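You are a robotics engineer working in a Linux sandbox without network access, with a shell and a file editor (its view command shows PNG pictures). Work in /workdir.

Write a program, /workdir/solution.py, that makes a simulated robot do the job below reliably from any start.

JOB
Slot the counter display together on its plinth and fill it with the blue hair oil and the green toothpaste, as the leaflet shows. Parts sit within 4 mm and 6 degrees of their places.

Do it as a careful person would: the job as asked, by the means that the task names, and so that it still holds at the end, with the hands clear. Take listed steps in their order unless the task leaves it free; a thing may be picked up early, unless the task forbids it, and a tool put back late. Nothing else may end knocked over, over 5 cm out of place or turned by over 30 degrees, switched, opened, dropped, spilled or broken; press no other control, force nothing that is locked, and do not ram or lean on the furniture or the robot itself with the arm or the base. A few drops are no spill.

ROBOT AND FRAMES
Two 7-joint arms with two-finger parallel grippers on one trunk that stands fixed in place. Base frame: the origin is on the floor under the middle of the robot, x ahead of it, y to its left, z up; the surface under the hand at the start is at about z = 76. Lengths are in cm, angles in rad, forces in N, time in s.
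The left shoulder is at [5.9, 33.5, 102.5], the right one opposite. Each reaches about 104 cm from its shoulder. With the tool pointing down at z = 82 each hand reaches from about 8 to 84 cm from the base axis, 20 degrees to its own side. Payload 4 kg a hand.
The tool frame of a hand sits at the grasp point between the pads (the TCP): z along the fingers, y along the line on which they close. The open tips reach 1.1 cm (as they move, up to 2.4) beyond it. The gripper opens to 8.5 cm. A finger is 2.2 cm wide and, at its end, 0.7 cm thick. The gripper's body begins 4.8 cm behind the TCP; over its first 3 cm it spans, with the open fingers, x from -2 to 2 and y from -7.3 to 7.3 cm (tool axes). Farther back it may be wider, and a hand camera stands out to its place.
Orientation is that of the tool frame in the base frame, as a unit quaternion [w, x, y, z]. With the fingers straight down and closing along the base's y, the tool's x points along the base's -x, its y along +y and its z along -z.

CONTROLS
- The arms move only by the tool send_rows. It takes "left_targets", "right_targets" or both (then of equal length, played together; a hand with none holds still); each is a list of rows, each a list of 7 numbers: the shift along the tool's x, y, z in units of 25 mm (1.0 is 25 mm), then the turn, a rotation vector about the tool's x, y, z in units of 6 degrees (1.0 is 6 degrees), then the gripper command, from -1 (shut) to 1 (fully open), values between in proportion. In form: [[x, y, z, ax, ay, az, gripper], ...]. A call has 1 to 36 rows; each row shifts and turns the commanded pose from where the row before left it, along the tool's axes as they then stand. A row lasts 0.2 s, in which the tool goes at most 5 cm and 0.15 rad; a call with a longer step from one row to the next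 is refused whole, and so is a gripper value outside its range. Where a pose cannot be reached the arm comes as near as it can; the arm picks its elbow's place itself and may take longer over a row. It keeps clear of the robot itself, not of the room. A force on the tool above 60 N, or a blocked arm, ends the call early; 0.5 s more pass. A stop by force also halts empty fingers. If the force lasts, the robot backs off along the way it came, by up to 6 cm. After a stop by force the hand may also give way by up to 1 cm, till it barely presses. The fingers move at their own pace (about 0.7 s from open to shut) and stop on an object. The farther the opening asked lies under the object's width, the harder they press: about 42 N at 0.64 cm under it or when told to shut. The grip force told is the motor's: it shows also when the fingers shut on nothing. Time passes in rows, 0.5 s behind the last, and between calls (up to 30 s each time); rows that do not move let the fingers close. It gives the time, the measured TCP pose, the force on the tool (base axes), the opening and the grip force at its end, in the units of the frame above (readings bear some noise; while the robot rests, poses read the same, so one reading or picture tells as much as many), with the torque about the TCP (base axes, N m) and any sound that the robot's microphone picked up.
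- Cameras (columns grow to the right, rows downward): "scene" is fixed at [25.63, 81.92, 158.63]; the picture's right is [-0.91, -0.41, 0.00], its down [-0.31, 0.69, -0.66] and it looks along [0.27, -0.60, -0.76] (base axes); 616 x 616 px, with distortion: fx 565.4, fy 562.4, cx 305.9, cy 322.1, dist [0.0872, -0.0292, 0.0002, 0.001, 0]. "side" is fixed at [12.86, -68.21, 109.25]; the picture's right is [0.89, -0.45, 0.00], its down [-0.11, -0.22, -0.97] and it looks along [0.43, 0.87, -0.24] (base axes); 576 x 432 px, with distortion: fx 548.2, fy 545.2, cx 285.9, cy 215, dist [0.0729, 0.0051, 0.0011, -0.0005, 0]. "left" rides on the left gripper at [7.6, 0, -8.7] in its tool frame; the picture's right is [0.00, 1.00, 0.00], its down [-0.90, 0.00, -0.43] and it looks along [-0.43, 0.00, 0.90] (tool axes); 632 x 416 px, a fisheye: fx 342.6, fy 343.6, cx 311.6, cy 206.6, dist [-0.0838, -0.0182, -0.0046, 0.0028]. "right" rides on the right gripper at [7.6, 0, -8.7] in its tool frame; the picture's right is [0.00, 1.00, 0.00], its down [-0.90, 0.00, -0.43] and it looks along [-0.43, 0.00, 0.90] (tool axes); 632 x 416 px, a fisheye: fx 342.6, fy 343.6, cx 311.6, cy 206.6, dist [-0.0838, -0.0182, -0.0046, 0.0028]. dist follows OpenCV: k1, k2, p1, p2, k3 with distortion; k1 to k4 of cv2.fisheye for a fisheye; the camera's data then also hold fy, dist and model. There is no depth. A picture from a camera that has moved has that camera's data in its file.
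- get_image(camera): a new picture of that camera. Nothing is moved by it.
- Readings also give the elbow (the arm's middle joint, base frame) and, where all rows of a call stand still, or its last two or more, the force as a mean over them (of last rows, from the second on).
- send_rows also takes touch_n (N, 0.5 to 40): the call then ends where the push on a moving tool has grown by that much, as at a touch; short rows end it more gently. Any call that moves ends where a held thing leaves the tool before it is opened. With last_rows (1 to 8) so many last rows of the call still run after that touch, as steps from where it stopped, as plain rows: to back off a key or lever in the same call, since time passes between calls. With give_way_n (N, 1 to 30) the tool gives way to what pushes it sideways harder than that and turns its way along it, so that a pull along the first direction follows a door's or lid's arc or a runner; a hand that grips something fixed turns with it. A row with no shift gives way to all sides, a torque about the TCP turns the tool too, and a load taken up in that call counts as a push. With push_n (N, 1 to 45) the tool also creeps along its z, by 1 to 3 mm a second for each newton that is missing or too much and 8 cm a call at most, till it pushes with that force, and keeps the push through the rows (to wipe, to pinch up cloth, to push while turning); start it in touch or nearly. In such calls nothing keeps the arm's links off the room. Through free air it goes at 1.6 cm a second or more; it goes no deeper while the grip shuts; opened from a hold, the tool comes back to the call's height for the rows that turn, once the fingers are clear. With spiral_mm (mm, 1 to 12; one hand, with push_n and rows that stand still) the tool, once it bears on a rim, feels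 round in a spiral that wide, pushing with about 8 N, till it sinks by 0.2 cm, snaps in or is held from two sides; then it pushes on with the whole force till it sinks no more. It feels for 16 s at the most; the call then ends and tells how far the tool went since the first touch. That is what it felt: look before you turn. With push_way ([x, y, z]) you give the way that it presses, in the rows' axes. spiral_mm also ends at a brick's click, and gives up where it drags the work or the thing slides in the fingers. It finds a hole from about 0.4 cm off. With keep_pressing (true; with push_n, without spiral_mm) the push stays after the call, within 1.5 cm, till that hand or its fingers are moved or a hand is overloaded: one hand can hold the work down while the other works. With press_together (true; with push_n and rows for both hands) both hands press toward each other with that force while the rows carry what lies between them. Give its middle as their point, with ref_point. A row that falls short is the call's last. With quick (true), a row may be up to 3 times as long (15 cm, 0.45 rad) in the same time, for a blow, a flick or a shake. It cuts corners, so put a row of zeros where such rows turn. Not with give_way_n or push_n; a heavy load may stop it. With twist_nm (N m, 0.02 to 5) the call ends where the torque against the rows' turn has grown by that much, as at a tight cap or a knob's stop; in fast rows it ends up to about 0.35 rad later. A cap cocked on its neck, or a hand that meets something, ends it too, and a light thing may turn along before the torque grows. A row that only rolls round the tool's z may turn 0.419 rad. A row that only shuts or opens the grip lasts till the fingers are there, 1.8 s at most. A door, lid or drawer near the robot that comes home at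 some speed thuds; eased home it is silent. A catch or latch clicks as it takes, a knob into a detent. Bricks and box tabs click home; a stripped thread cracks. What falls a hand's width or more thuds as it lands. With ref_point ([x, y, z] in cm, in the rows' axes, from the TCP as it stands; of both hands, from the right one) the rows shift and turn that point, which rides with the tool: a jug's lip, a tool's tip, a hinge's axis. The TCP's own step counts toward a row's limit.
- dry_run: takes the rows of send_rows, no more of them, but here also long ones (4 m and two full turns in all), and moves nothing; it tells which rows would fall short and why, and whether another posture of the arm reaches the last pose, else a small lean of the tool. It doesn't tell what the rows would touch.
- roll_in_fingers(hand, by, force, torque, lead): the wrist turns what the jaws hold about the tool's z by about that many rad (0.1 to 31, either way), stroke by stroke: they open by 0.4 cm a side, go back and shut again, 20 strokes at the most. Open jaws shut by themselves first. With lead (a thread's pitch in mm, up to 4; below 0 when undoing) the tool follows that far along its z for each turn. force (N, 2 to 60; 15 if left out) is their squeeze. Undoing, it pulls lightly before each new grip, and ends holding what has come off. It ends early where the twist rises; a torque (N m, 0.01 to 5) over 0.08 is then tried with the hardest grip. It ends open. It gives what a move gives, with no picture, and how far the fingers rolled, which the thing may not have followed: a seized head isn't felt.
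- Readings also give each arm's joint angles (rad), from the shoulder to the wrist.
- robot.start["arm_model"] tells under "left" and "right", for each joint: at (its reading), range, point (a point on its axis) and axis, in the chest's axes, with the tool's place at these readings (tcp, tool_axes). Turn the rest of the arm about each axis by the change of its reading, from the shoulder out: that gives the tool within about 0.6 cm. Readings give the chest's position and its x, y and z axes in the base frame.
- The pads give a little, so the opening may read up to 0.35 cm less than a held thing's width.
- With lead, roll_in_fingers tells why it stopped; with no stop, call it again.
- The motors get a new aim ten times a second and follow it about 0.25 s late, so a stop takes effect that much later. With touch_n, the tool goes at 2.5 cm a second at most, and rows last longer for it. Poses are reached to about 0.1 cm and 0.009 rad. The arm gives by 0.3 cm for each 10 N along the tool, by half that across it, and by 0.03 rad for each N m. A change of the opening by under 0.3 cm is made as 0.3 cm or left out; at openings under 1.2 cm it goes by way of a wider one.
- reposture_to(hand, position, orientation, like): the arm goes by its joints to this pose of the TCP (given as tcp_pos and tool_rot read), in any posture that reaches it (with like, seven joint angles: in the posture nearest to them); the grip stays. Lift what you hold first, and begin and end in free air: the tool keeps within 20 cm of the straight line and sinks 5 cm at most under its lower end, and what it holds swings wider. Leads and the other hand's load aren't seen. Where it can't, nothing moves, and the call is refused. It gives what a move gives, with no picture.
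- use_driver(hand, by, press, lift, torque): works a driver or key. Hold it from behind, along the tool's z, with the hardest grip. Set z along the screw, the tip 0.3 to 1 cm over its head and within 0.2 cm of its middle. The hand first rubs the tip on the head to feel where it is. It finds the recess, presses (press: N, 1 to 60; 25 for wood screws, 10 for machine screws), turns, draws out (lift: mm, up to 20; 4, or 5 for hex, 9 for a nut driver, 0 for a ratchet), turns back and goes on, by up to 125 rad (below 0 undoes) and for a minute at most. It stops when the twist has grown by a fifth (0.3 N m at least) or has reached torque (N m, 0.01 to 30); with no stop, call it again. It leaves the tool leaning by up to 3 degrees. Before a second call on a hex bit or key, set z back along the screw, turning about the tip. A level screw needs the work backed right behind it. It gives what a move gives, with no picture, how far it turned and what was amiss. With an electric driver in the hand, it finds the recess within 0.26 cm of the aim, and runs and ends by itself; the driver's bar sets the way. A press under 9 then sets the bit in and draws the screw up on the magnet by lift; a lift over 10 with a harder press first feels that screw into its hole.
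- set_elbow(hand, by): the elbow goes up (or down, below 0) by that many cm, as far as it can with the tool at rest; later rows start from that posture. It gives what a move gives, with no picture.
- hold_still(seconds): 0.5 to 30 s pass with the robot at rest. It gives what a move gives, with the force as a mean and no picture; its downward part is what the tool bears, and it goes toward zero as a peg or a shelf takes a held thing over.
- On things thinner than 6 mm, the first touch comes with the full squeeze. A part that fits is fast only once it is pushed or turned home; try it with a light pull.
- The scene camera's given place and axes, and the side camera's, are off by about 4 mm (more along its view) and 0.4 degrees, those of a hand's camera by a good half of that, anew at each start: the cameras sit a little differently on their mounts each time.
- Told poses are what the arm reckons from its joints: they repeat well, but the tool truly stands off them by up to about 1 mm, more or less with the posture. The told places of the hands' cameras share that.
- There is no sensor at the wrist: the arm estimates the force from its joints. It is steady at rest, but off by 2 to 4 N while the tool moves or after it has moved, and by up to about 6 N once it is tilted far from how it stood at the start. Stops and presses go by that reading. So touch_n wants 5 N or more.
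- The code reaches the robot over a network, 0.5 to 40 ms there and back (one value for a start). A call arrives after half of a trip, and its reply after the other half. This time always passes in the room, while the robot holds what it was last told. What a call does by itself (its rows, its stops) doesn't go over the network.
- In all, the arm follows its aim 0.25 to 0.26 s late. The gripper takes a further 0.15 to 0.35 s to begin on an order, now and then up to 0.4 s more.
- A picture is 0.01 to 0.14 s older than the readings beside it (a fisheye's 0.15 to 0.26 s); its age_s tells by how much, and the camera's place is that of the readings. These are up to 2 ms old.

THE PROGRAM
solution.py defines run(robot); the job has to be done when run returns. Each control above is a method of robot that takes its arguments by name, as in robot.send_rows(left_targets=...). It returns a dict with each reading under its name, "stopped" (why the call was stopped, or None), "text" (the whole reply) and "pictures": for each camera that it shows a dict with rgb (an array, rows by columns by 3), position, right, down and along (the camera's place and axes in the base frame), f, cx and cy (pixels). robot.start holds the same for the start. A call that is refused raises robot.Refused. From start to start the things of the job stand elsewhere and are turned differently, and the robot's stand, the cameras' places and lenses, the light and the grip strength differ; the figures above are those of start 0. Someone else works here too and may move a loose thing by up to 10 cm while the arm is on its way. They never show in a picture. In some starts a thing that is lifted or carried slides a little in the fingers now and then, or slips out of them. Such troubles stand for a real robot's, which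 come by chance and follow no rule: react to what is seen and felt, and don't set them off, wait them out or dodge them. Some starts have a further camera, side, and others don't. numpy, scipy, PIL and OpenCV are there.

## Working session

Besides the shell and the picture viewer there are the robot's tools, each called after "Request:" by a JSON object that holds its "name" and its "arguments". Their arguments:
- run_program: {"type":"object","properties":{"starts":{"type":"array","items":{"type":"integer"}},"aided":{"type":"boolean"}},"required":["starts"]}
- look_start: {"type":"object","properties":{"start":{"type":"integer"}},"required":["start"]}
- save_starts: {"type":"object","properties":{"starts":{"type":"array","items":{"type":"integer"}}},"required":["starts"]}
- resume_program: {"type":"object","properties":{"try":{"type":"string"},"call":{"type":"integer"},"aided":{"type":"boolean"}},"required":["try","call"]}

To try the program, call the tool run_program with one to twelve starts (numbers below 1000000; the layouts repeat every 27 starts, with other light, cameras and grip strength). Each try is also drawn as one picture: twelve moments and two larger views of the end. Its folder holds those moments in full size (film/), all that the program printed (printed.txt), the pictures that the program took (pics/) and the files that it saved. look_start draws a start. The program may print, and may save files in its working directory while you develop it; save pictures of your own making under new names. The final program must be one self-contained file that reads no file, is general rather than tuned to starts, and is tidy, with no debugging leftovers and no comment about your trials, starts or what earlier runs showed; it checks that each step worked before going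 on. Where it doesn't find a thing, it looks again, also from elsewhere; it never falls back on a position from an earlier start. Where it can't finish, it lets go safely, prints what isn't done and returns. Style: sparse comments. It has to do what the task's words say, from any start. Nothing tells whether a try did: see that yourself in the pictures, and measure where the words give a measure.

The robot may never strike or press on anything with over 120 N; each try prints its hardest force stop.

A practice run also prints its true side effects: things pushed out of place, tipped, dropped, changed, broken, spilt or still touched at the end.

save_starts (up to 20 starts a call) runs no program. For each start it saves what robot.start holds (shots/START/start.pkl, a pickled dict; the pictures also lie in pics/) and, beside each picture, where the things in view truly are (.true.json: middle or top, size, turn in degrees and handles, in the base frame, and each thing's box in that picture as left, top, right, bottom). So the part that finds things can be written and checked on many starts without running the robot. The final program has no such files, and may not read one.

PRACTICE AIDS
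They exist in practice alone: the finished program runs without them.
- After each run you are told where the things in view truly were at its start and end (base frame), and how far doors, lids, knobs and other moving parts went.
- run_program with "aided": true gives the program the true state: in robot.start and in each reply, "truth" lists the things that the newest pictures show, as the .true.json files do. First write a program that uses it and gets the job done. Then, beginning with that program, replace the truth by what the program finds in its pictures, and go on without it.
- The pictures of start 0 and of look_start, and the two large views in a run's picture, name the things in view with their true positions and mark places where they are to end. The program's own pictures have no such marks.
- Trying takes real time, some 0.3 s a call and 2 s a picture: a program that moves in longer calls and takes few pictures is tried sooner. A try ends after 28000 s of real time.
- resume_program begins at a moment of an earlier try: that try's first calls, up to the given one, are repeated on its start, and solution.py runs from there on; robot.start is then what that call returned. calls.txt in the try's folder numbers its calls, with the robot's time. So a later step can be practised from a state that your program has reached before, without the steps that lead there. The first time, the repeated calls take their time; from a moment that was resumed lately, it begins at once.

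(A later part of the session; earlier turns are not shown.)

```bash
cd /workdir && wc -l src/*.py && cat src/d_vision.py
```

```text
   141 src/a_geom.py
   146 src/b_shapes.py
    43 src/c_hand.py
   403 src/d_vision.py
   155 src/e_arms.py
   286 src/f_table.py
   195 src/g_plan.py
   606 src/h_job.py
  1975 total

# ---------------------------------------------------------------- pictures

# hue and its tolerance in degrees, saturation from and to, greatest brightness against the table cloth
COLOURS = {"red": (2, 11, 0.15, 0.4, 2), "wood": (26, 11, 0.12, 0.3, 2), "yellow": (47, 9, 0.2, 0.45, 2),
           "green": (102, 25, 0.14, 0.3, 2), "teal": (170, 17, 0.12, 0.3, 2), "blue": (204, 10, 0.22, 0.45, 2),
           "navy": (228, 15, 0.12, 0.36, 0.85)}


def ramp(value, lo, hi):
    return np.clip((value - lo) / (hi - lo), 0, 1)


def sample(image, uv):
    uv = uv.astype(np.float32)
    return cv2.remap(image, uv[..., 0], uv[..., 1], cv2.INTER_LINEAR, borderMode=cv2.BORDER_REPLICATE)


def contrast(slope):
    tint = slope - slope.mean(-1, keepdims=True)
    return np.sqrt((slope ** 2).mean(-1) + 3 * (tint ** 2).mean(-1))


class Unknown:
    """A pose to be estimated, and its spread about where it is expected, along and about its own axes."""

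    def __init__(self, T, spread):
        self.T, self.expected, self.spread = T.copy(), T.copy(), np.maximum(spread, 1e-5)


class View:
    """A picture. The camera truly stands at its told place, moved by its mount's error and by the arm's."""

    def __init__(self, name, picture, mount, readings):
        self.name, self.data, self.mount = name, picture, mount
        u, _, v = np.linalg.svd(np.c_[picture["right"], picture["down"], picture["along"]])
        self.told = pose(picture["position"], u @ v)
        self.sag = Unknown(np.eye(4), np.repeat([0.05, 0.0015], 3))
        self.focal = np.array([picture["f"], picture.get("fy", picture["f"])])
        self.centre = np.array([picture["cx"], picture["cy"]])
        self.size = np.array(picture["rgb"].shape[1::-1])
        boxes = []
        for hand in HANDS:
            own = moved(tool_pose(readings, hand), finger_boxes(readings[hand + "_width"]))
            boxes += own if hand == name else arm_boxes(readings, hand)
        self.robot = Boxes(boxes)
        self.image = cv2.GaussianBlur(np.asarray(picture["rgb"], np.float32), (0, 0), 0.6)
        self.slopes = [cv2.Scharr(self.image, -1, dx, 1 - dx) / 32 for dx in (1, 0)]
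        self.hsv = cv2.cvtColor(cv2.GaussianBlur(self.image, (0, 0), 0.5) / self.white(), cv2.COLOR_RGB2HSV)
        self.maps = {}

    @property
    def T(self):
        return self.told @ self.mount.T @ self.sag.T

    def white(self):
        uv, seen = self.project(lattice([box(35, 75, -30, 60, TABLE, TABLE)], 1.0))
        cloth = self.at(self.image, uv[seen]) if seen.sum() > 100 else self.image[::8, ::8].reshape(-1, 3)
        return np.maximum(np.median(cloth[cloth.min(1) >= np.percentile(cloth.min(1), 75)], 0), 30)

    def at(self, image, uv):
        uv = np.clip(np.round(uv), 0, self.size - 1).astype(int)
        return image[uv[..., 1], uv[..., 0]]

    def colour(self, name):
        if name not in self.maps:
            hue, tolerance, pale, full, bright = COLOURS[name]
            off = np.abs((self.hsv[..., 0] - hue + 180) % 360 - 180)
            self.maps[name] = (ramp(off, 1.4 * tolerance, 0.7 * tolerance) * ramp(self.hsv[..., 1], pale, full)
                               * ramp(self.hsv[..., 2], bright + 0.2, bright) * ramp(self.hsv[..., 2], 0.04, 0.12))
        return self.maps[name]

    @cached_property
    def edge_distance(self):
        """For each of twelve directions, how far each pixel is from an edge that runs that way."""
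        ways = [np.array([-np.sin(a), np.cos(a)], np.float32) for a in np.arange(12) * np.pi / 12]
        layers = np.array([contrast(x * self.slopes[0] + y * self.slopes[1]) for x, y in ways])
        pixels, least = np.dstack(np.meshgrid(*map(np.arange, self.size))), np.maximum(0.96 * layers.max(0), 4)
        plain = [layer < np.max([least, sample(layer, pixels + way), sample(layer, pixels - way)], 0) for layer, way in zip(layers, ways)]
        return np.array([cv2.distanceTransform(np.uint8(layer), cv2.DIST_L2, 3) for layer in plain])

    def project(self, points):
        q = apply(inv(self.T), points)
        k = np.r_[self.data.get("dist", []), np.zeros(5)]
        r = np.hypot(q[..., 0], q[..., 1]) + 1e-9
        angle = np.arctan2(r, q[..., 2])
        if self.data.get("model") == "fisheye":
            a2 = angle ** 2
            flat = q[..., :2] * (angle * (1 + a2 * (k[0] + a2 * (k[1] + a2 * (k[2] + a2 * k[3])))) / r)[..., None]
        else:
            x, y = (q[..., i] / np.maximum(q[..., 2], 1e-3) for i in (0, 1))
            r2 = x * x + y * y
            gain = 1 + r2 * (k[0] + r2 * (k[1] + r2 * k[4]))
            flat = np.stack([x * gain + 2 * k[2] * x * y + k[3] * (r2 + 2 * x * x),
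                             y * gain + k[2] * (r2 + 2 * y * y) + 2 * k[3] * x * y], -1)
        uv = flat * self.focal + self.centre
        return uv, (angle < 0.98) & (uv > 3).all(-1) & (uv < self.size - 4).all(-1)

    def cast(self, things):
        """For each pixel, the distance to the robot or the first of the things, and that thing's number or -1."""
        pixels = np.stack(np.meshgrid(*(np.arange(1, n, 3.0) for n in self.size)), -1)
        lens = np.array([[self.focal[0], 0, self.centre[0]], [0, self.focal[1], self.centre[1]], [0, 0, 1]])
        model = cv2.fisheye if self.data.get("model") == "fisheye" else cv2
        flat = model.undistortPoints(pixels.reshape(-1, 1, 2), lens, np.array(self.data.get("dist", np.zeros(4)), float))[:, 0]
        far = apply(self.T, 300 * unit(np.c_[flat, np.ones(len(flat))]))
        depths = 300 * np.array([self.robot.hit(self.T[:3, 3], far, 0.2)] + [Boxes(t.boxes()).hit(self.T[:3, 3], far) for t in things])
        return [cv2.resize(layer.reshape(pixels.shape[:2]).astype(np.float32), self.size.tolist(), interpolation=cv2.INTER_NEAREST)
                for layer in (depths.min(0), depths.argmin(0) - 1)]

    def close_to(self, point):
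        return np.linalg.norm(point - self.T[:3, 3]) < 45 and self.project(point)[1]

    def sees(self, points, others=None):
        uv, seen = self.project(points)
        eye = self.T[:3, 3]
        seen[seen] = ~self.robot.hide(eye, points[seen], 0.15)
        if others is not None:
            seen[seen] = ~others.hide(eye, points[seen], 0.08)
        return uv, seen


class Outline:
    """The edges of a shape that a view should show, and what the picture holds across each of them."""

    def __init__(self, view, shape, T, others, reach):
        self.view = view
        eye = apply(inv(T), view.T[:3, 3])
        sight = unit(eye - shape.points)
        front1, front2 = ((sight * n).sum(1) > 0 for n in (shape.n1, shape.n2))
        i = np.flatnonzero((front1 != front2) | (shape.sharp & front1))
        i = i[~shape.solid.hide(eye, shape.points[i], -0.03)]
        uv, seen = view.sees(apply(T, shape.points[i]), others)
        i, self.uv = i[seen], uv[seen]
        self.local, self.count = shape.points[i], len(i)
        if self.count < 8:
            return
        self.points = apply(T, self.local)
        jacobian = np.stack([view.project(self.points + 0.01 * a)[0] - self.uv for a in (X, Y, Z)], -1) / 0.01
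        along = np.einsum("nij,nj->ni", jacobian, shape.along[i] @ T[:3, :3].T)
        outward = np.einsum("nij,nj->ni", jacobian, shape.outward[i] @ T[:3, :3].T)
        normal = unit(along[:, ::-1] * [1, -1])
        self.normal = normal * np.where((normal * outward).sum(1) < 0, -1, 1)[:, None]
        self.gain = np.einsum("ni,nij->nj", self.normal, jacobian)
        self.zoom = np.maximum(np.linalg.norm(self.gain, axis=1) / 14, 1)
        beside = self.points + 2.5 * self.gain / (self.gain ** 2).sum(1, keepdims=True)
        self.rim = (front1 != front2)[i] & ~shape.solid.hide(eye, eye + 3 * (apply(inv(T), beside) - eye)) | shape.printed[i]
        self.weight = np.minimum(np.linalg.norm(along, axis=1) / 3, 1) * np.where(self.rim, 1, 0.5)
        self.steps = np.arange(-reach, reach + 0.1, 0.5)
        across = self.uv[:, None] + self.steps[:, None] * self.normal[:, None]
        self.contrast = contrast(sum(sample(s, across) * self.normal[:, None, k, None] for k, s in enumerate(view.slopes)))
        paint = sample(view.colour(shape.colour), across)
        falls = -ndimage.gaussian_filter1d(paint, 2.5, axis=1, order=1, mode="nearest") * 6
        self.merit = self.contrast / (self.contrast + 12) + 0.6 * falls * self.rim[:, None]

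    def motion(self, T, points):
        """Pixels across each edge for each unit of shift and turn in the frame T."""
        gain = self.gain @ T[:3, :3]
        return np.c_[gain, np.cross(apply(inv(T), points), gain)]

    def match(self, width):
        c = self.contrast
        peak = (c[:, 1:-1] >= c[:, :-2]) & (c[:, 1:-1] > c[:, 2:]) & (c[:, 1:-1] > 2.5)
        worth = peak * np.maximum(self.merit[:, 1:-1], 0.01) * np.exp(-0.5 * (self.steps[1:-1] / width) ** 2)
        rows, k = np.arange(self.count), worth.argmax(1) + 1
        before, at, after = (c[rows, np.clip(k + d, 0, c.shape[1] - 1)] for d in (-2, 0, 2))
        self.miss = self.steps[k] + np.clip((after - before) / (2 * np.maximum(2 * at - before - after, 1e-3)), -0.5, 0.5)
        self.found = self.uv + self.miss[:, None] * self.normal
        self.trust = peak[rows, k - 1] * ramp(at, 2, 9)
        self.hit = self.trust * ramp(np.abs(self.miss) / self.zoom, 1.5, 0.7)


class Body(Unknown):
    """Things that are fitted to the pictures as one rigid whole."""

    def __init__(self, things, spread, frame=None):
        super().__init__(things[0].T if frame is None else frame, np.array(spread, float))
        self.members = [(thing, inv(self.T) @ thing.T) for thing in things]
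        self.support, self.shown, self.error, self.backing = 0.0, 0.0, self.spread, np.zeros(6)

    def put(self, T):
        self.T = T
        for thing, place in self.members:
            thing.T = T @ place

    def outlines(self, views, scene, reach):
        out = []
        for thing, _ in self.members:
            if thing.shape.colour is None:
                continue
            others = Boxes(b for other in scene if other is not thing for b in other.boxes())
            lines = [Outline(view, thing.shape, thing.T, others, reach) for view in views]
            out += [(thing, line) for line in lines if line.count >= 8]
        return out

    def grope(self, views, scene, rng):
        """Finds the best overlap of edges within the spread, by sampling from coarse to fine."""
        mean, root = offset(self.expected, self.T) / self.spread, np.eye(6) * 1.3
        for _ in range(2):
            start = mean
            lines = [line for _, line in self.outlines(views, scene, 24)]
            if not lines:
                return
            motion = np.vstack([line.motion(self.T, line.points) for line in lines]) * self.spread
            merit = np.vstack([line.merit * line.weight[:, None] for line in lines]).astype(np.float32)
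            weight = np.concatenate([line.weight for line in lines])
            some = rng.permutation(len(motion))[:700]
            motion, merit = motion[some], merit[some] / weight[some].sum()
            last = merit.shape[1] - 1
            for _ in range(5):
                blur = np.clip(0.6 * np.sqrt(((motion @ root) ** 2).sum(1).mean()), 0.5, 4)
                table = ndimage.gaussian_filter1d(merit, blur, axis=1)
                table[:, [0, -1]] = 0
                tries = mean + rng.standard_normal((700, 6)) @ root.T
                cells = np.clip((2 * (tries - start) @ motion.T + last / 2 + 0.5).astype(np.int32), 0, last)
                score = table.ravel()[cells + np.arange(len(some)) * (last + 1)].sum(1) - 0.003 * (tries ** 2).sum(1)
                best = tries[np.argsort(-score)[:35]]
                mean = best[:12].mean(0)
                root = np.linalg.cholesky((best - mean).T @ (best - mean) / len(best) + 1e-6 * np.eye(6))
            self.put(self.expected @ nudge(mean * self.spread))


def adjust(matches, unknowns, scale):
    """Robust least squares over bodies and cameras; gives the covariance."""
    slot = {id(u): slice(6 * k, 6 * k + 6) for k, u in enumerate(unknowns)}
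    stiffness = np.concatenate([u.spread for u in unknowns]) ** -2.0
    for _ in range(3):
        H = np.diag(stiffness)
        g = -stiffness * np.concatenate([offset(u.expected, u.T) for u in unknowns])
        for body, thing, line in matches:
            points = apply(thing.T, line.local)
            miss = ((line.found - line.view.project(points)[0]) * line.normal).sum(1)
            weight = line.weight * line.trust / (1 + (miss / scale) ** 2) ** 2
            camera = -line.motion(line.view.T, points)
            terms = [(slot[id(u)], J) for u, J in ((body, line.motion(body.T, points)), (line.view.mount, camera),
                                                   (line.view.sag, camera)) if id(u) in slot]
            for a, Ja in terms:
                g[a] += Ja.T @ (weight * miss)
                for b, Jb in terms:
                    H[a, b] += (Ja.T * weight) @ Jb
        step = np.linalg.solve(H, g)
        for u in unknowns:
            u.T = u.T @ nudge(step[slot[id(u)]])
            if isinstance(u, Body):
                u.put(u.T)
    return np.linalg.inv(H)


def settle(bodies, views, scene, cameras=(), widths=(2.0, 1.3, 1.0)):
    """Draws the bodies, and the given camera errors, to the nearest edges, and notes how well they then fit."""
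    def matches(width):
        found = [(body, thing, line) for body in bodies for thing, line in body.outlines(views, scene, 6)]
        for _, _, line in found:
            line.match(width)
        return found

    for width in widths:
        error = np.sqrt(np.diag(adjust(matches(width), [*bodies, *cameras], width)))
    final = matches(1.0)
    for k, body in enumerate(bodies):
        lines = [line for owner, _, line in final if owner is body]
        body.error = error[6 * k:6 * k + 6]
        body.shown = sum((line.weight * line.rim).sum() for line in lines)
        body.support = sum((line.weight * line.rim) @ line.hit for line in lines) / (body.shown + 2)
        if lines:
            stake = np.vstack([np.abs(line.motion(body.T, line.points)) * (line.weight / line.zoom)[:, None] for line in lines])
            body.backing = np.concatenate([line.hit for line in lines]) @ stake / (stake.sum(0) + 1e-6)


class Thing:
    def __init__(self, name, shape, T=None):
        self.name, self.shape, self.T = name, shape, T

    def boxes(self):
        return [] if self.T is None else moved(self.T, self.shape.boxes)

    @property
    def middle(self):
        return apply(self.T, self.shape.middle)


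class Scan:
    """Where above the table the colours lie, as several views agree on it. Known things are left out."""
    CELL, CORNER = 0.5, np.array([12, -60, TABLE])

    def __init__(self, views, known):
        self.views, self.known = views, [thing for thing in known if thing.T is not None]
        self.casts = [view.cast(self.known) for view in views]
        self.sights, self.paints, self.levels = {}, {}, {}
        self.grid = self.CORNER[:2] + self.CELL * np.dstack(np.mgrid[:176, :300])

    def sight(self, view, depth, z):
        points = np.dstack([self.grid, np.full(self.grid.shape[:2], z)])
        uv, seen = view.project(points)
        return uv.astype(np.float32), seen & (np.linalg.norm(points - view.T[:3, 3], axis=-1) < view.at(depth, uv) + 0.3)

    def paint(self, view, owner, colour):
        taken = np.isin(owner, [k for k, thing in enumerate(self.known) if thing.shape.colour == colour])
        free = cv2.erode(np.float32(~taken), np.ones((9, 9)))
        filled = cv2.erode(cv2.dilate(view.colour(colour) * free, np.ones((7, 7))), np.ones((5, 5)))
        return np.dstack([filled * free, free])

    def level(self, colour, z):
        z = round(z * 2) / 2
        if z not in self.sights:
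            self.sights[z] = [self.sight(view, depth, z) for view, (depth, _) in zip(self.views, self.casts)]
        if colour not in self.paints:
            self.paints[colour] = [self.paint(view, owner, colour) for view, (_, owner) in zip(self.views, self.casts)]
        if (colour, z) not in self.levels:
            looks = np.array([sample(paint, uv) * seen[..., None] for paint, (uv, seen) in zip(self.paints[colour], self.sights[z])])
            votes, voters = looks[..., 0], looks[..., 1]
            mean = np.expm1(np.log1p(4 * votes).sum(0) / (0.7 + voters.sum(0))) / 4
            self.levels[colour, z] = (mean * ramp(votes.sum(0), 0.5, 1.5)).astype(np.float32)
        return self.levels[colour, z]

    def volume(self, colour):
        return np.dstack([self.level(colour, TABLE + self.CELL * k) for k in range(46)])

    def spot(self, colour, near):
        """The middle of the strongest patch of a colour, by preference close to a point."""
        volume = ndimage.gaussian_filter(self.volume(colour) ** 2, 1.5)
        volume *= (0.3 + ramp(np.linalg.norm(self.grid - near[:2], axis=-1), 45, 15))[..., None]
        return self.CORNER + self.CELL * np.array(np.unravel_index(volume.argmax(), volume.shape)) if volume.max() > 0.01 else None

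    def edges(self, shape, turns, middles, within):
        """For many poses at once, the share of a shape's outline that lies within so many pixels of edges."""
        some = slice(None, None, (len(shape.points) + shape.sharp.sum()) // 500 + 1)
        points, along, n1, n2 = shape.points[some] - shape.middle, shape.along[some], shape.n1[some], shape.n2[some]
        hits, counts = np.zeros((2, len(turns)))
        for view, (depth, _) in zip(self.views, self.casts):
            if view.close_to(middles.mean(0)):
                eyes = np.float32((view.T[:3, 3] - middles)[:, None] @ turns)[:, 0]
                front1, front2 = (eyes @ np.float32(n.T) > np.float32(points * n).sum(1) for n in (n1, n2))
                k, i = np.nonzero((front1 != front2) | (shape.printed[some] & front1))
                at, way = (np.einsum("nij,nj->ni", turns[k], v[i]) for v in (points, along))
                uv, seen = view.project(at + middles[k])
                seen &= np.linalg.norm(eyes[k] - points[i], axis=1) < view.at(depth, uv) + 1
                dx, dy = (view.project(at + middles[k] + way)[0] - uv).T
                u, v = np.clip(np.round(uv), 0, view.size - 1).astype(int).T
                distance = view.edge_distance[np.round(np.arctan2(dy, dx) * 12 / np.pi).astype(int) % 12, v, u]
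                hits += np.bincount(k, np.hypot(dx, dy) * np.where(seen, np.exp(-distance / within), 0.3), len(turns))
                counts += np.bincount(k, np.hypot(dx, dy), len(turns))
        return hits / (counts + 30)

    def tumble(self, shape, spot, rng, by_edges):
        """Poses, turned any way, in which a shape covers its colours round a spot; best first."""
        volume, corners = self.volume(shape.colour), lattice(shape.boxes, 30) - shape.middle

        def score(turns, middles, count, step):
            cells = (turns @ (shape.paint[:count] - shape.middle).T + (middles - self.CORNER)[..., None]) / self.CELL
            lowest = (turns[:, 2] @ corners.T).min(1) + middles[:, 2]
            cover = ndimage.map_coordinates(volume, cells.swapaxes(0, 1), order=1).mean(1) - 0.3 * np.maximum(TABLE - lowest, 0)
            return 0.3 * cover + self.edges(shape, turns, middles, 1.5 + 4 * step) if by_edges else cover

        cells = np.argwhere(volume > 0.02)
        odds = volume[tuple(cells.T)] ** 3.0 * np.exp(-np.sum((self.CORNER + self.CELL * cells - spot) ** 2, axis=1) / 20)
        anchors = self.CORNER + self.CELL * rng.choice(cells, 40000, p=odds / odds.sum())
        turns = Rotation.from_quat(rng.standard_normal((40000, 4))).as_matrix()
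        square = Rotation.create_group("O").as_matrix()[rng.integers(24, size=20000)]
        turns[::2] = Rotation.from_rotvec(rng.uniform(0, 2 * np.pi, (20000, 1)) * Z).as_matrix() @ square
        middles = anchors - (turns @ (rng.choice(shape.paint, 40000) - shape.middle)[..., None])[..., 0]
        scores = np.concatenate([score(*batch, 40, 1) for batch in zip(np.split(turns, 100), np.split(middles, 100))])
        for keep, step in ((300, 1.0), (150, 0.5), (100, 0.25), (100, 0.1)):
            best = np.argsort(-scores)[:keep]
            turns, middles = turns[best], middles[best]
            scores = score(turns, middles, 150, step)
            for _ in range(60):
                noise = rng.standard_normal((keep, 6)) * step * (rng.random((keep, 6)) < 0.5)
                tries = turns @ Rotation.from_rotvec(0.25 * noise[:, 3:]).as_matrix(), middles + (turns @ noise[:, :3, None])[..., 0]
                new = score(*tries, 150, step)
                better = new > scores
                turns[better], middles[better], scores[better] = tries[0][better], tries[1][better], new[better]
        found = []
        for k in np.argsort(-scores):
            T = pose(middles[k] - turns[k] @ shape.middle, turns[k])
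            marks = apply(T, shape.hull[::7])
            if all(np.linalg.norm(marks[:, None] - apply(other, shape.hull), axis=-1).min(1).max() > 1.2 for _, other in found):
                found.append((scores[k], T))
        return found

    def search(self, members, count, near=None, radius=15):
        """The likeliest poses on the table for a rigid group of (shape, place in the group), best first."""
        marks = [(shape.colour, point, 1 / len(members) / len(points)) for shape, place in members
                 for points in [apply(place, shape.paint[:200 // len(members)])] for point in points]
        rows, columns = self.grid.shape[:2]
        pad = int(max(np.hypot(*point[:2]) for _, point, _ in marks) / self.CELL) + 2
        padded = {key: np.pad(self.level(key[0], TABLE + key[1] / 2), pad)
                  for key in {(colour, round(point[2] * 2)) for colour, point, _ in marks}}
        yaws = np.arange(0, 360, 4) * DEG
        scores = np.zeros((len(yaws), rows, columns), np.float32)
        for score, yaw in zip(scores, yaws):
            turn = rot(yaw * Z)
            for colour, point, share in marks:
                i, j = pad + np.round((turn @ point)[:2] / self.CELL).astype(int)
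                score += np.float32(share) * padded[colour, round(point[2] * 2)][i:i + rows, j:j + columns]
        if near is not None:
            scores *= np.linalg.norm(self.grid - near[:2, 3], axis=-1) < radius
            scores[np.abs(wrap(yaws - heading(near[:3, 0]))) > 42 * DEG] = 0
        found = []
        for _ in range(count):
            k, i, j = np.unravel_index(scores.argmax(), scores.shape)
            found.append((float(scores[k, i, j]), pose([*self.grid[i, j], TABLE], rot(yaws[k] * Z))))
            scores[np.abs(wrap(yaws - yaws[k])) < 14 * DEG, max(i - 4, 0):i + 5, max(j - 4, 0):j + 5] = 0
        return found
```

```bash
cd /workdir && cat src/f_table.py
```

```text
# ---------------------------------------------------------------- what is where

SUNK = PLINTH_TOP - GROOVE_FLOOR
# how far a part goes down from its first touch to its seat
DEPTH = {PANEL: SUNK, YELLOW: TAB, RED: TAB, HEADER: 16.5 - FORK[1] + NOTCH,
         CARTON: YELLOW_TAB[1] + 0.5 - SUNK, BOTTLE: RED_TAB[1] + 0.5 - SUNK}
ROW = {PANEL: 0, YELLOW: YELLOW_TAB[0], CARTON: YELLOW_TAB[0], RED: RED_TAB[0], BOTTLE: RED_TAB[0], HEADER: FORK[0]}
HALF_TURN = pose(rotation=rot(np.pi * Z))
# how far a pose may be off, along and about its axes
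NUDGED = (0.25, 0.25, 0.06, 0.002, 0.002, 0.013)
SEATED = (0.1, 0.1, 0.04, 0.01, 0.01, 0.012)


def sags(views):
    return [view.sag for view in views]


def flips(shape):
    return [np.eye(4)] + [HALF_TURN] * (shape is not PANEL)


def turned(shape, T, vector):
    return T @ pose(shape.middle, rot(vector)) @ pose(-shape.middle)


def lookalikes(T):
    """The poses in which a carton has much the same outline."""
    return [turned(CARTON, turned(CARTON, T, end * X), quarter * np.pi / 2 * Z) for end in (0, np.pi) for quarter in range(4)]


def levelled(shape, T):
    """The pose turned about the part's middle till its most upright axis is plumb."""
    up = max((*np.eye(3), *-np.eye(3)), key=lambda axis: T[2, :3] @ axis)
    return turned(shape, T, unit(np.cross(up, T[2, :3])) * np.arccos(min(T[2, :3] @ up, 1)))


def rested(shape, T):
    """The pose of a part that lies nearly flat on the table or the plinth, made exactly so."""
    flat = levelled(shape, T)
    for level in (TABLE, TABLE + PLINTH_TOP):
        flat = shifted(flat, (level - apply(flat, shape.points)[:, 2].min()) * Z)
        heights = apply(flat, shape.points)[:, 2]
        if np.ptp(heights) < 2.3 and np.abs(heights - apply(T, shape.points)[:, 2]).max() < 0.42:
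            return flat
    return shifted(T, max(TABLE - apply(T, shape.points)[:, 2].min(), 0) * Z)


def facing(T, eye):
    """How large a carton's front looks from the eye."""
    way = eye - apply(T, CARTON.middle - Y)
    return -way @ T[:3, 1] / (way @ way)


class Kit:
    """Things that stand together, with their stand."""

    def __init__(self, name, members, *stand):
        self.name, self.stand, self.members = name, Thing(name, Bulk(*stand)), dict(members)

    def put(self, T):
        self.stand.T = T
        for thing, place in self.members.items():
            thing.T = None if T is None else T @ place

    @property
    def things(self):
        return [self.stand, *self.members]


class Table:
    def __init__(self):
        self.rng = np.random.default_rng(0)
        self.plinth, self.header = Thing("plinth", PLINTH), Thing("header card", HEADER)
        self.yellow, self.red = Thing("yellow shelf", YELLOW), Thing("red shelf", RED)
        self.panels = [Thing("side panel", PANEL) for _ in range(2)]
        self.cartons = [Thing("toothpaste carton", CARTON) for _ in range(5)]
        self.bottles = [Thing("hair oil bottle", BOTTLE) for _ in range(5)]
        self.steps = [self.panels, [self.yellow], [self.red], self.cartons, self.bottles, [self.header]]
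        self.parts = [thing for step in self.steps for thing in step]
        self.kits = [
            Kit("plinth", [(self.plinth, pose())]),
            Kit("shelves", [(self.red, pose((0, -3.8, 1.6))), (self.yellow, pose((0, 3.8, 1.6)))],
                box(-9.6, -8.6, -6.3, 6.3, 0, 1.5), box(8.6, 9.6, -6.3, 6.3, 0, 1.5), box(-9, 9, -0.8, 0.8, 0, 0.5)),
            Kit("side panels", [(panel, pose((x, 0, 0.6))) for panel, x in zip(self.panels, (-4, 4))],
                box(-7.5, 7.5, -7.2, 7.2, 0, 2.2)),
            Kit("goods", [(thing, pose((4.8 * (i - 2), y, 0.6))) for row, y in ((self.bottles, -3), (self.cartons, 3))
                          for i, thing in enumerate(row)], box(-12.2, 12.2, -5.4, 5.4, 0, 3.4)),
            Kit("header card", [(self.header, pose((0, 0, 0.5)))], box(-6, 6, -2.5, 2.5, 0, 2))]
        self.homes = {thing: (kit, place) for kit in self.kits for thing, place in kit.members.items()}
        self.scene = [self.plinth, *self.parts, *(kit.stand for kit in self.kits)]
        self.clutter = []
        self.placed = {}          # thing: its slot in the display

    @property
    def display(self):
        return [self.plinth, *self.placed]

    @property
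    def area(self):
        """The corners of the stretch of table that the stands cover."""
        points = lattice([b for thing in (self.plinth, *(kit.stand for kit in self.kits)) for b in thing.boxes()], 30)
        return np.array([points.min(0), points.max(0)])[:, :2]

    def next_step(self):
        return next(filter(None, ([thing for thing in step if thing not in self.placed] for step in self.steps)), [])

    def obstacles(self, *without, also=()):
        boxes = [b for thing in self.scene + self.clutter if thing not in without for b in thing.boxes()]
        return Boxes([*boxes, *also, box(10, 120, -90, 110, TABLE - 20, TABLE)])

    def bearers(self, shape):
        return {PANEL: [], CARTON: [self.yellow], BOTTLE: [self.red]}.get(shape, self.panels)

    def seat(self, shape, slot):
        """Where a part belongs, going by the parts that carry it as they were last seen."""
        if shape is PANEL:
            return self.plinth.T @ pose((slot * SPAN, 0, GROOVE_FLOOR))
        if shape in (CARTON, BOTTLE):
            shelf, = self.bearers(shape)
            along = shelf.T[:3, 0] * np.sign(shelf.T[:3, 0] @ self.plinth.T[:3, 0])
            x, y, z = apply(shelf.T, 0.5 * Z) + slot * PITCH * along
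            return pose((x, y, z - DEPTH[shape]), rot(heading(along) * Z))
        z = {YELLOW: YELLOW_TAB[1], RED: RED_TAB[1], HEADER: FORK[1] - NOTCH}[shape]
        a, b = (apply(panel.T, (0, ROW[shape], z + DEPTH[shape])) for panel in sorted(self.panels, key=self.placed.get))
        return pose((a + b) / 2 - DEPTH[shape] * Z, rot(heading(b - a) * Z))

    def play(self, shape, slot):
        """How far a part can be moved in its seat toward its exact place on the plinth."""
        exact = np.array([slot * (SPAN if shape is PANEL else PITCH), ROW[shape]])
        return np.clip(0.7 * (exact - offset(self.plinth.T, self.seat(shape, slot))[:2]), -0.13, 0.13)

    def free_slots(self, shape):
        """The side panels are set from the right, the goods from the left."""
        taken = [slot for thing, slot in self.placed.items() if thing.shape is shape]
        slots = set({PANEL: (-1, 1), CARTON: range(-2, 3), BOTTLE: range(-2, 3)}.get(shape, [0])) - set(taken)
        if any(bearer not in self.placed for bearer in self.bearers(shape)):
            return []
        return sorted(slots, key=lambda slot: np.linalg.norm(self.seat(shape, slot)[:3, 3] - shoulder("right")), reverse=shape is not PANEL)

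    def sits(self, thing, slot, slack=1.0):
        shape = thing.shape
        limits = np.array({PANEL: (0.35, 2 * DEG), CARTON: (0.45, 5 * DEG), BOTTLE: (0.45, 5 * DEG)}.get(shape, (0.4, 3 * DEG)))
        middle = pose(shape.middle)
        return any((apart(self.seat(shape, slot) @ flip @ middle, thing.T @ middle) < slack * limits).all() for flip in flips(shape))

    def enter(self, thing):
        """Notes whether a part is in the display, in its stand or loose."""
        kit, place = self.homes[thing]
        self.placed.pop(thing, None)
        kit.members.pop(thing, None)
        if thing.T is not None:
            self.placed.update((thing, slot) for slot in self.free_slots(thing.shape) if self.sits(thing, slot))
            if np.linalg.norm(thing.middle - apply(kit.stand.T @ place, thing.shape.middle)) < 0.4:
                kit.members[thing] = inv(kit.stand.T) @ thing.T

    def fit(self, things, views, spread, frame=None, cameras=()):
        body = Body(things, spread, frame)
        body.grope(views, self.scene, self.rng)
        settle([body], views, self.scene, cameras)
        return body

    def confirm(self, things, views, spread, frame=None, cameras=()):
        """Corrects the things' poses by the views; false if these show that they are not there."""
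        for scale in (1, 3):
            body = self.fit(things, views, np.multiply(spread, scale), frame, cameras)
            note("confirm", things[0].name, len(things), offset(body.expected, body.T), body.support, body.shown)
            if body.support >= 0.55:
                return True
            body.put(body.expected)
        return body.shown < 12

    def find_kit(self, kit, views):
        """Looks for a kit on the whole table at first, and later round its last place."""
        before, best = kit.stand.T, None
        hull = np.vstack([apply(place, thing.shape.hull) for thing, place in kit.members.items()]) * [1, 1, 0]
        middle, turn = pose(hull.mean(0)), min(1.2 / np.ptp(hull, axis=0).max(), 0.25)
        kit.put(None)
        for score, T in Scan(views, [self.plinth, *self.parts]).search([(t.shape, place) for t, place in kit.members.items()], 4, before):
            if best and (score < 0.8 * best[2] or best[0] > 0.7):
                break
            fits = []
            for view in views:
                kit.put(T)
                fits.append(self.fit(kit.things, [view], [0.6, 0.6, 0.2, 0.005, 0.005, turn], T @ middle))
            fits = sorted((body for body in fits if body.shown > 30), key=lambda body: -body.support)
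            if len(fits) > 1 and (not best or fits[1].support + score > best[0] + best[2]):
                mean = np.mean([offset(body.expected, body.T) for body in fits[:2]], 0)
                best = fits[1].support, T @ middle @ nudge(mean * [1, 1, 0, 0, 0, 1]) @ inv(middle), score
        note("kit", kit.name, best and (best[0], best[2]))
        found = bool(best) and best[0] > 0.55
        kit.put(best[1] if found else before)
        return found

    def find_display(self, views):
        kit = Kit("display", [(thing, inv(self.plinth.T) @ thing.T) for thing in self.display])
        kit.put(self.plinth.T)
        return self.find_kit(kit, views) and self.confirm(self.display, views, [0.3, 0.3, 0.06, 0.002, 0.002, 0.02])

    def find_clutter(self, views):
        self.clutter, scan = [], Scan(views, [self.plinth, *self.parts])
        for name, (bulk, patches) in CLUTTER.items():
            beside = self.clutter[0].T if self.clutter and name == "spray bottle" else None
            (score, T), = scan.search([(patch, pose()) for patch in patches], 1, beside, 22)
            note("clutter", name, score, T[:2, 3], heading(T[:3, 0]) / DEG)
            if score > 0.1:
                self.clutter.append(Thing(name, bulk, T))

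    def calibrate(self, views, mounts):
        """Finds how the cameras sit on their mounts, from the same things seen from many sides."""
        bodies = [Body(kit.things, [1, 1, 0.08, 0.001, 0.001, 0.1]) for kit in self.kits]
        matches = []
        for kit, body in zip(self.kits[:2], bodies):
            for view in views:
                alone = self.fit(kit.things, [view], [0.6, 0.6, 0.3, 0.005, 0.005, 0.02])
                if alone.shown > 60 and alone.support > 0.6:
                    for thing, line in alone.outlines([view], self.scene, 4):
                        line.match(1.0)
                        matches.append((body, thing, line))
                alone.put(alone.expected)
        cameras = [*mounts, *(view.sag for view in views if view.name in HANDS)]
        for scale in (10, 4, 2):
            adjust(matches, bodies + cameras, scale)
        for kit, body in zip(self.kits[2:], bodies[2:]):
            body.put(self.fit(kit.things, views, [0.5, 0.5, 0.05, 0.001, 0.001, 0.03]).T)
        settle(bodies, views, self.scene, cameras)
        note("calibrated", len(matches), [b.support for b in bodies])

    def overlap(self, thing):
        """From 0 where a part is clear of the table and the other parts, to 1 where it would be deep in them."""
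        hollow = [kit.stand for kit in self.kits] + [self.plinth] * (thing.shape is PANEL)
        solid = self.obstacles(thing, *self.clutter, *hollow)
        return ramp(-solid.gap(apply(thing.T, thing.shape.hull), 1), 0.3, 1)

    def trial(self, thing, T, views):
        """Fits a part from a rough pose; gives how well the pictures bear it out there, and the pose."""
        shape, thing.T = thing.shape, T
        spread = [0.5, 0.5, 0.5, *np.minimum(1.0 / np.hypot(*(np.roll(shape.hi - shape.lo, k) for k in (1, 2))), 0.25)]
        body = self.fit([thing], views, spread, T @ pose(shape.middle), sags(views))
        for view in views:
            view.sag.T = view.sag.expected
        return ((body.support + body.backing.mean()) / 2 - 0.3 * self.overlap(thing)) * ramp(body.shown, 20, 60), thing.T

    def find_loose(self, thing, scan, spot):
        """Fits a part that may lie any way round at a spot; gives how well the pictures bear that out."""
        shape, views = thing.shape, scan.views
        places = [self.seat(shape, slot) for slot in self.free_slots(shape)]
        places += [kit.stand.T @ place for other, (kit, place) in self.homes.items() if other.shape is shape]
        fits = [self.trial(thing, T, views) for T in places if np.linalg.norm(apply(T, shape.hull) - spot, axis=1).min() < 2.5]
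        rolls = {CARTON: range(0, 90, 30), BOTTLE: range(0, 180, 45)}.get(shape, [0])
        pivot = pose({BOTTLE: 4.3 * Z}.get(shape, shape.middle))
        for by_edges in (False, True):
            found = scan.tumble(shape, spot, self.rng, by_edges)
            guesses = [T @ pivot @ pose(rotation=rot(end * X) @ rot(roll * DEG * Z)) @ inv(pivot) for score, T in found[:3]
                       for roll in rolls for end in (0, np.pi)[:1 + (shape in (BOTTLE, HEADER))] if score > 0.8 * found[0][0]]
            fits = sorted(fits + [self.trial(thing, T, views) for T in guesses], key=lambda fit: -fit[0])
            fits += [self.trial(thing, T @ pose(shift * shape.axis), views) for _, T in fits[:2] for shift in (-2.6, -1.3, 0, 1.3, 2.6)]
            support, thing.T = max(fits, key=lambda fit: fit[0])
            if support > 0.82:
                break
        if shape in (YELLOW, RED) and thing.T[2, 2] < 0:
            thing.T = turned(shape, thing.T, np.pi * X)
        note("loose", spot, [s for s, _ in found[:3]], sorted([s for s, _ in fits])[:-4:-1], thing=thing, views=views, fits=fits)
        return support

    def read_print(self, carton, views):
        """Turns a carton's pose the right way round, by the lines of print on its faces; true if they leave no doubt."""
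        z, x = np.mgrid[1.3:9.71:0.05, -0.7:0.71:0.05]
        wide = (abs(z - 5.45) < 1.9) * ((abs(x + 0.23) < 0.25) + 0.8 * (abs(x - 0.4) < 0.13))
        narrow = (abs(z - 5.55) < 3.25) * (abs(z - 7.15) > 0.25) * (abs(x) < 0.25)
        inks = [ndimage.gaussian_filter(np.float32(ink), 1.3)[3:-3, 3:-3] for ink in (wide, narrow)]
        poses, others, votes = lookalikes(carton.T), self.obstacles(carton, *self.clutter), 0.03 * np.eye(8)[0]
        for (k, T), view in itertools.product(enumerate(poses), views):
            size = view.focal[0] * facing(T, view.T[:3, 3])
            if size > 6:
                uv, seen = view.sees(apply(T, np.dstack([x, 0 * x - 1, z])), others)
                face = np.log(sample(view.image, uv).mean(2) + 5)
                face -= np.linspace(face[:15].mean(0), face[-15:].mean(0), len(face))
                for quarter, ink in enumerate(inks):
                    likeness = cv2.matchTemplate(face, ink, cv2.TM_CCOEFF_NORMED).max()
                    votes[k // 4 * 4 + (k + quarter) % 2] += max(likeness, 0.3) * ramp(size, 5, 10) * (seen.mean() > 0.9)
        second, best = np.argsort(votes)[-2:]
        carton.T = poses[votes.argmax()]
        note("print", votes[[0, 1, 4, 5]], thing=carton)
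        return votes[best] - votes[second] > 0.12
```

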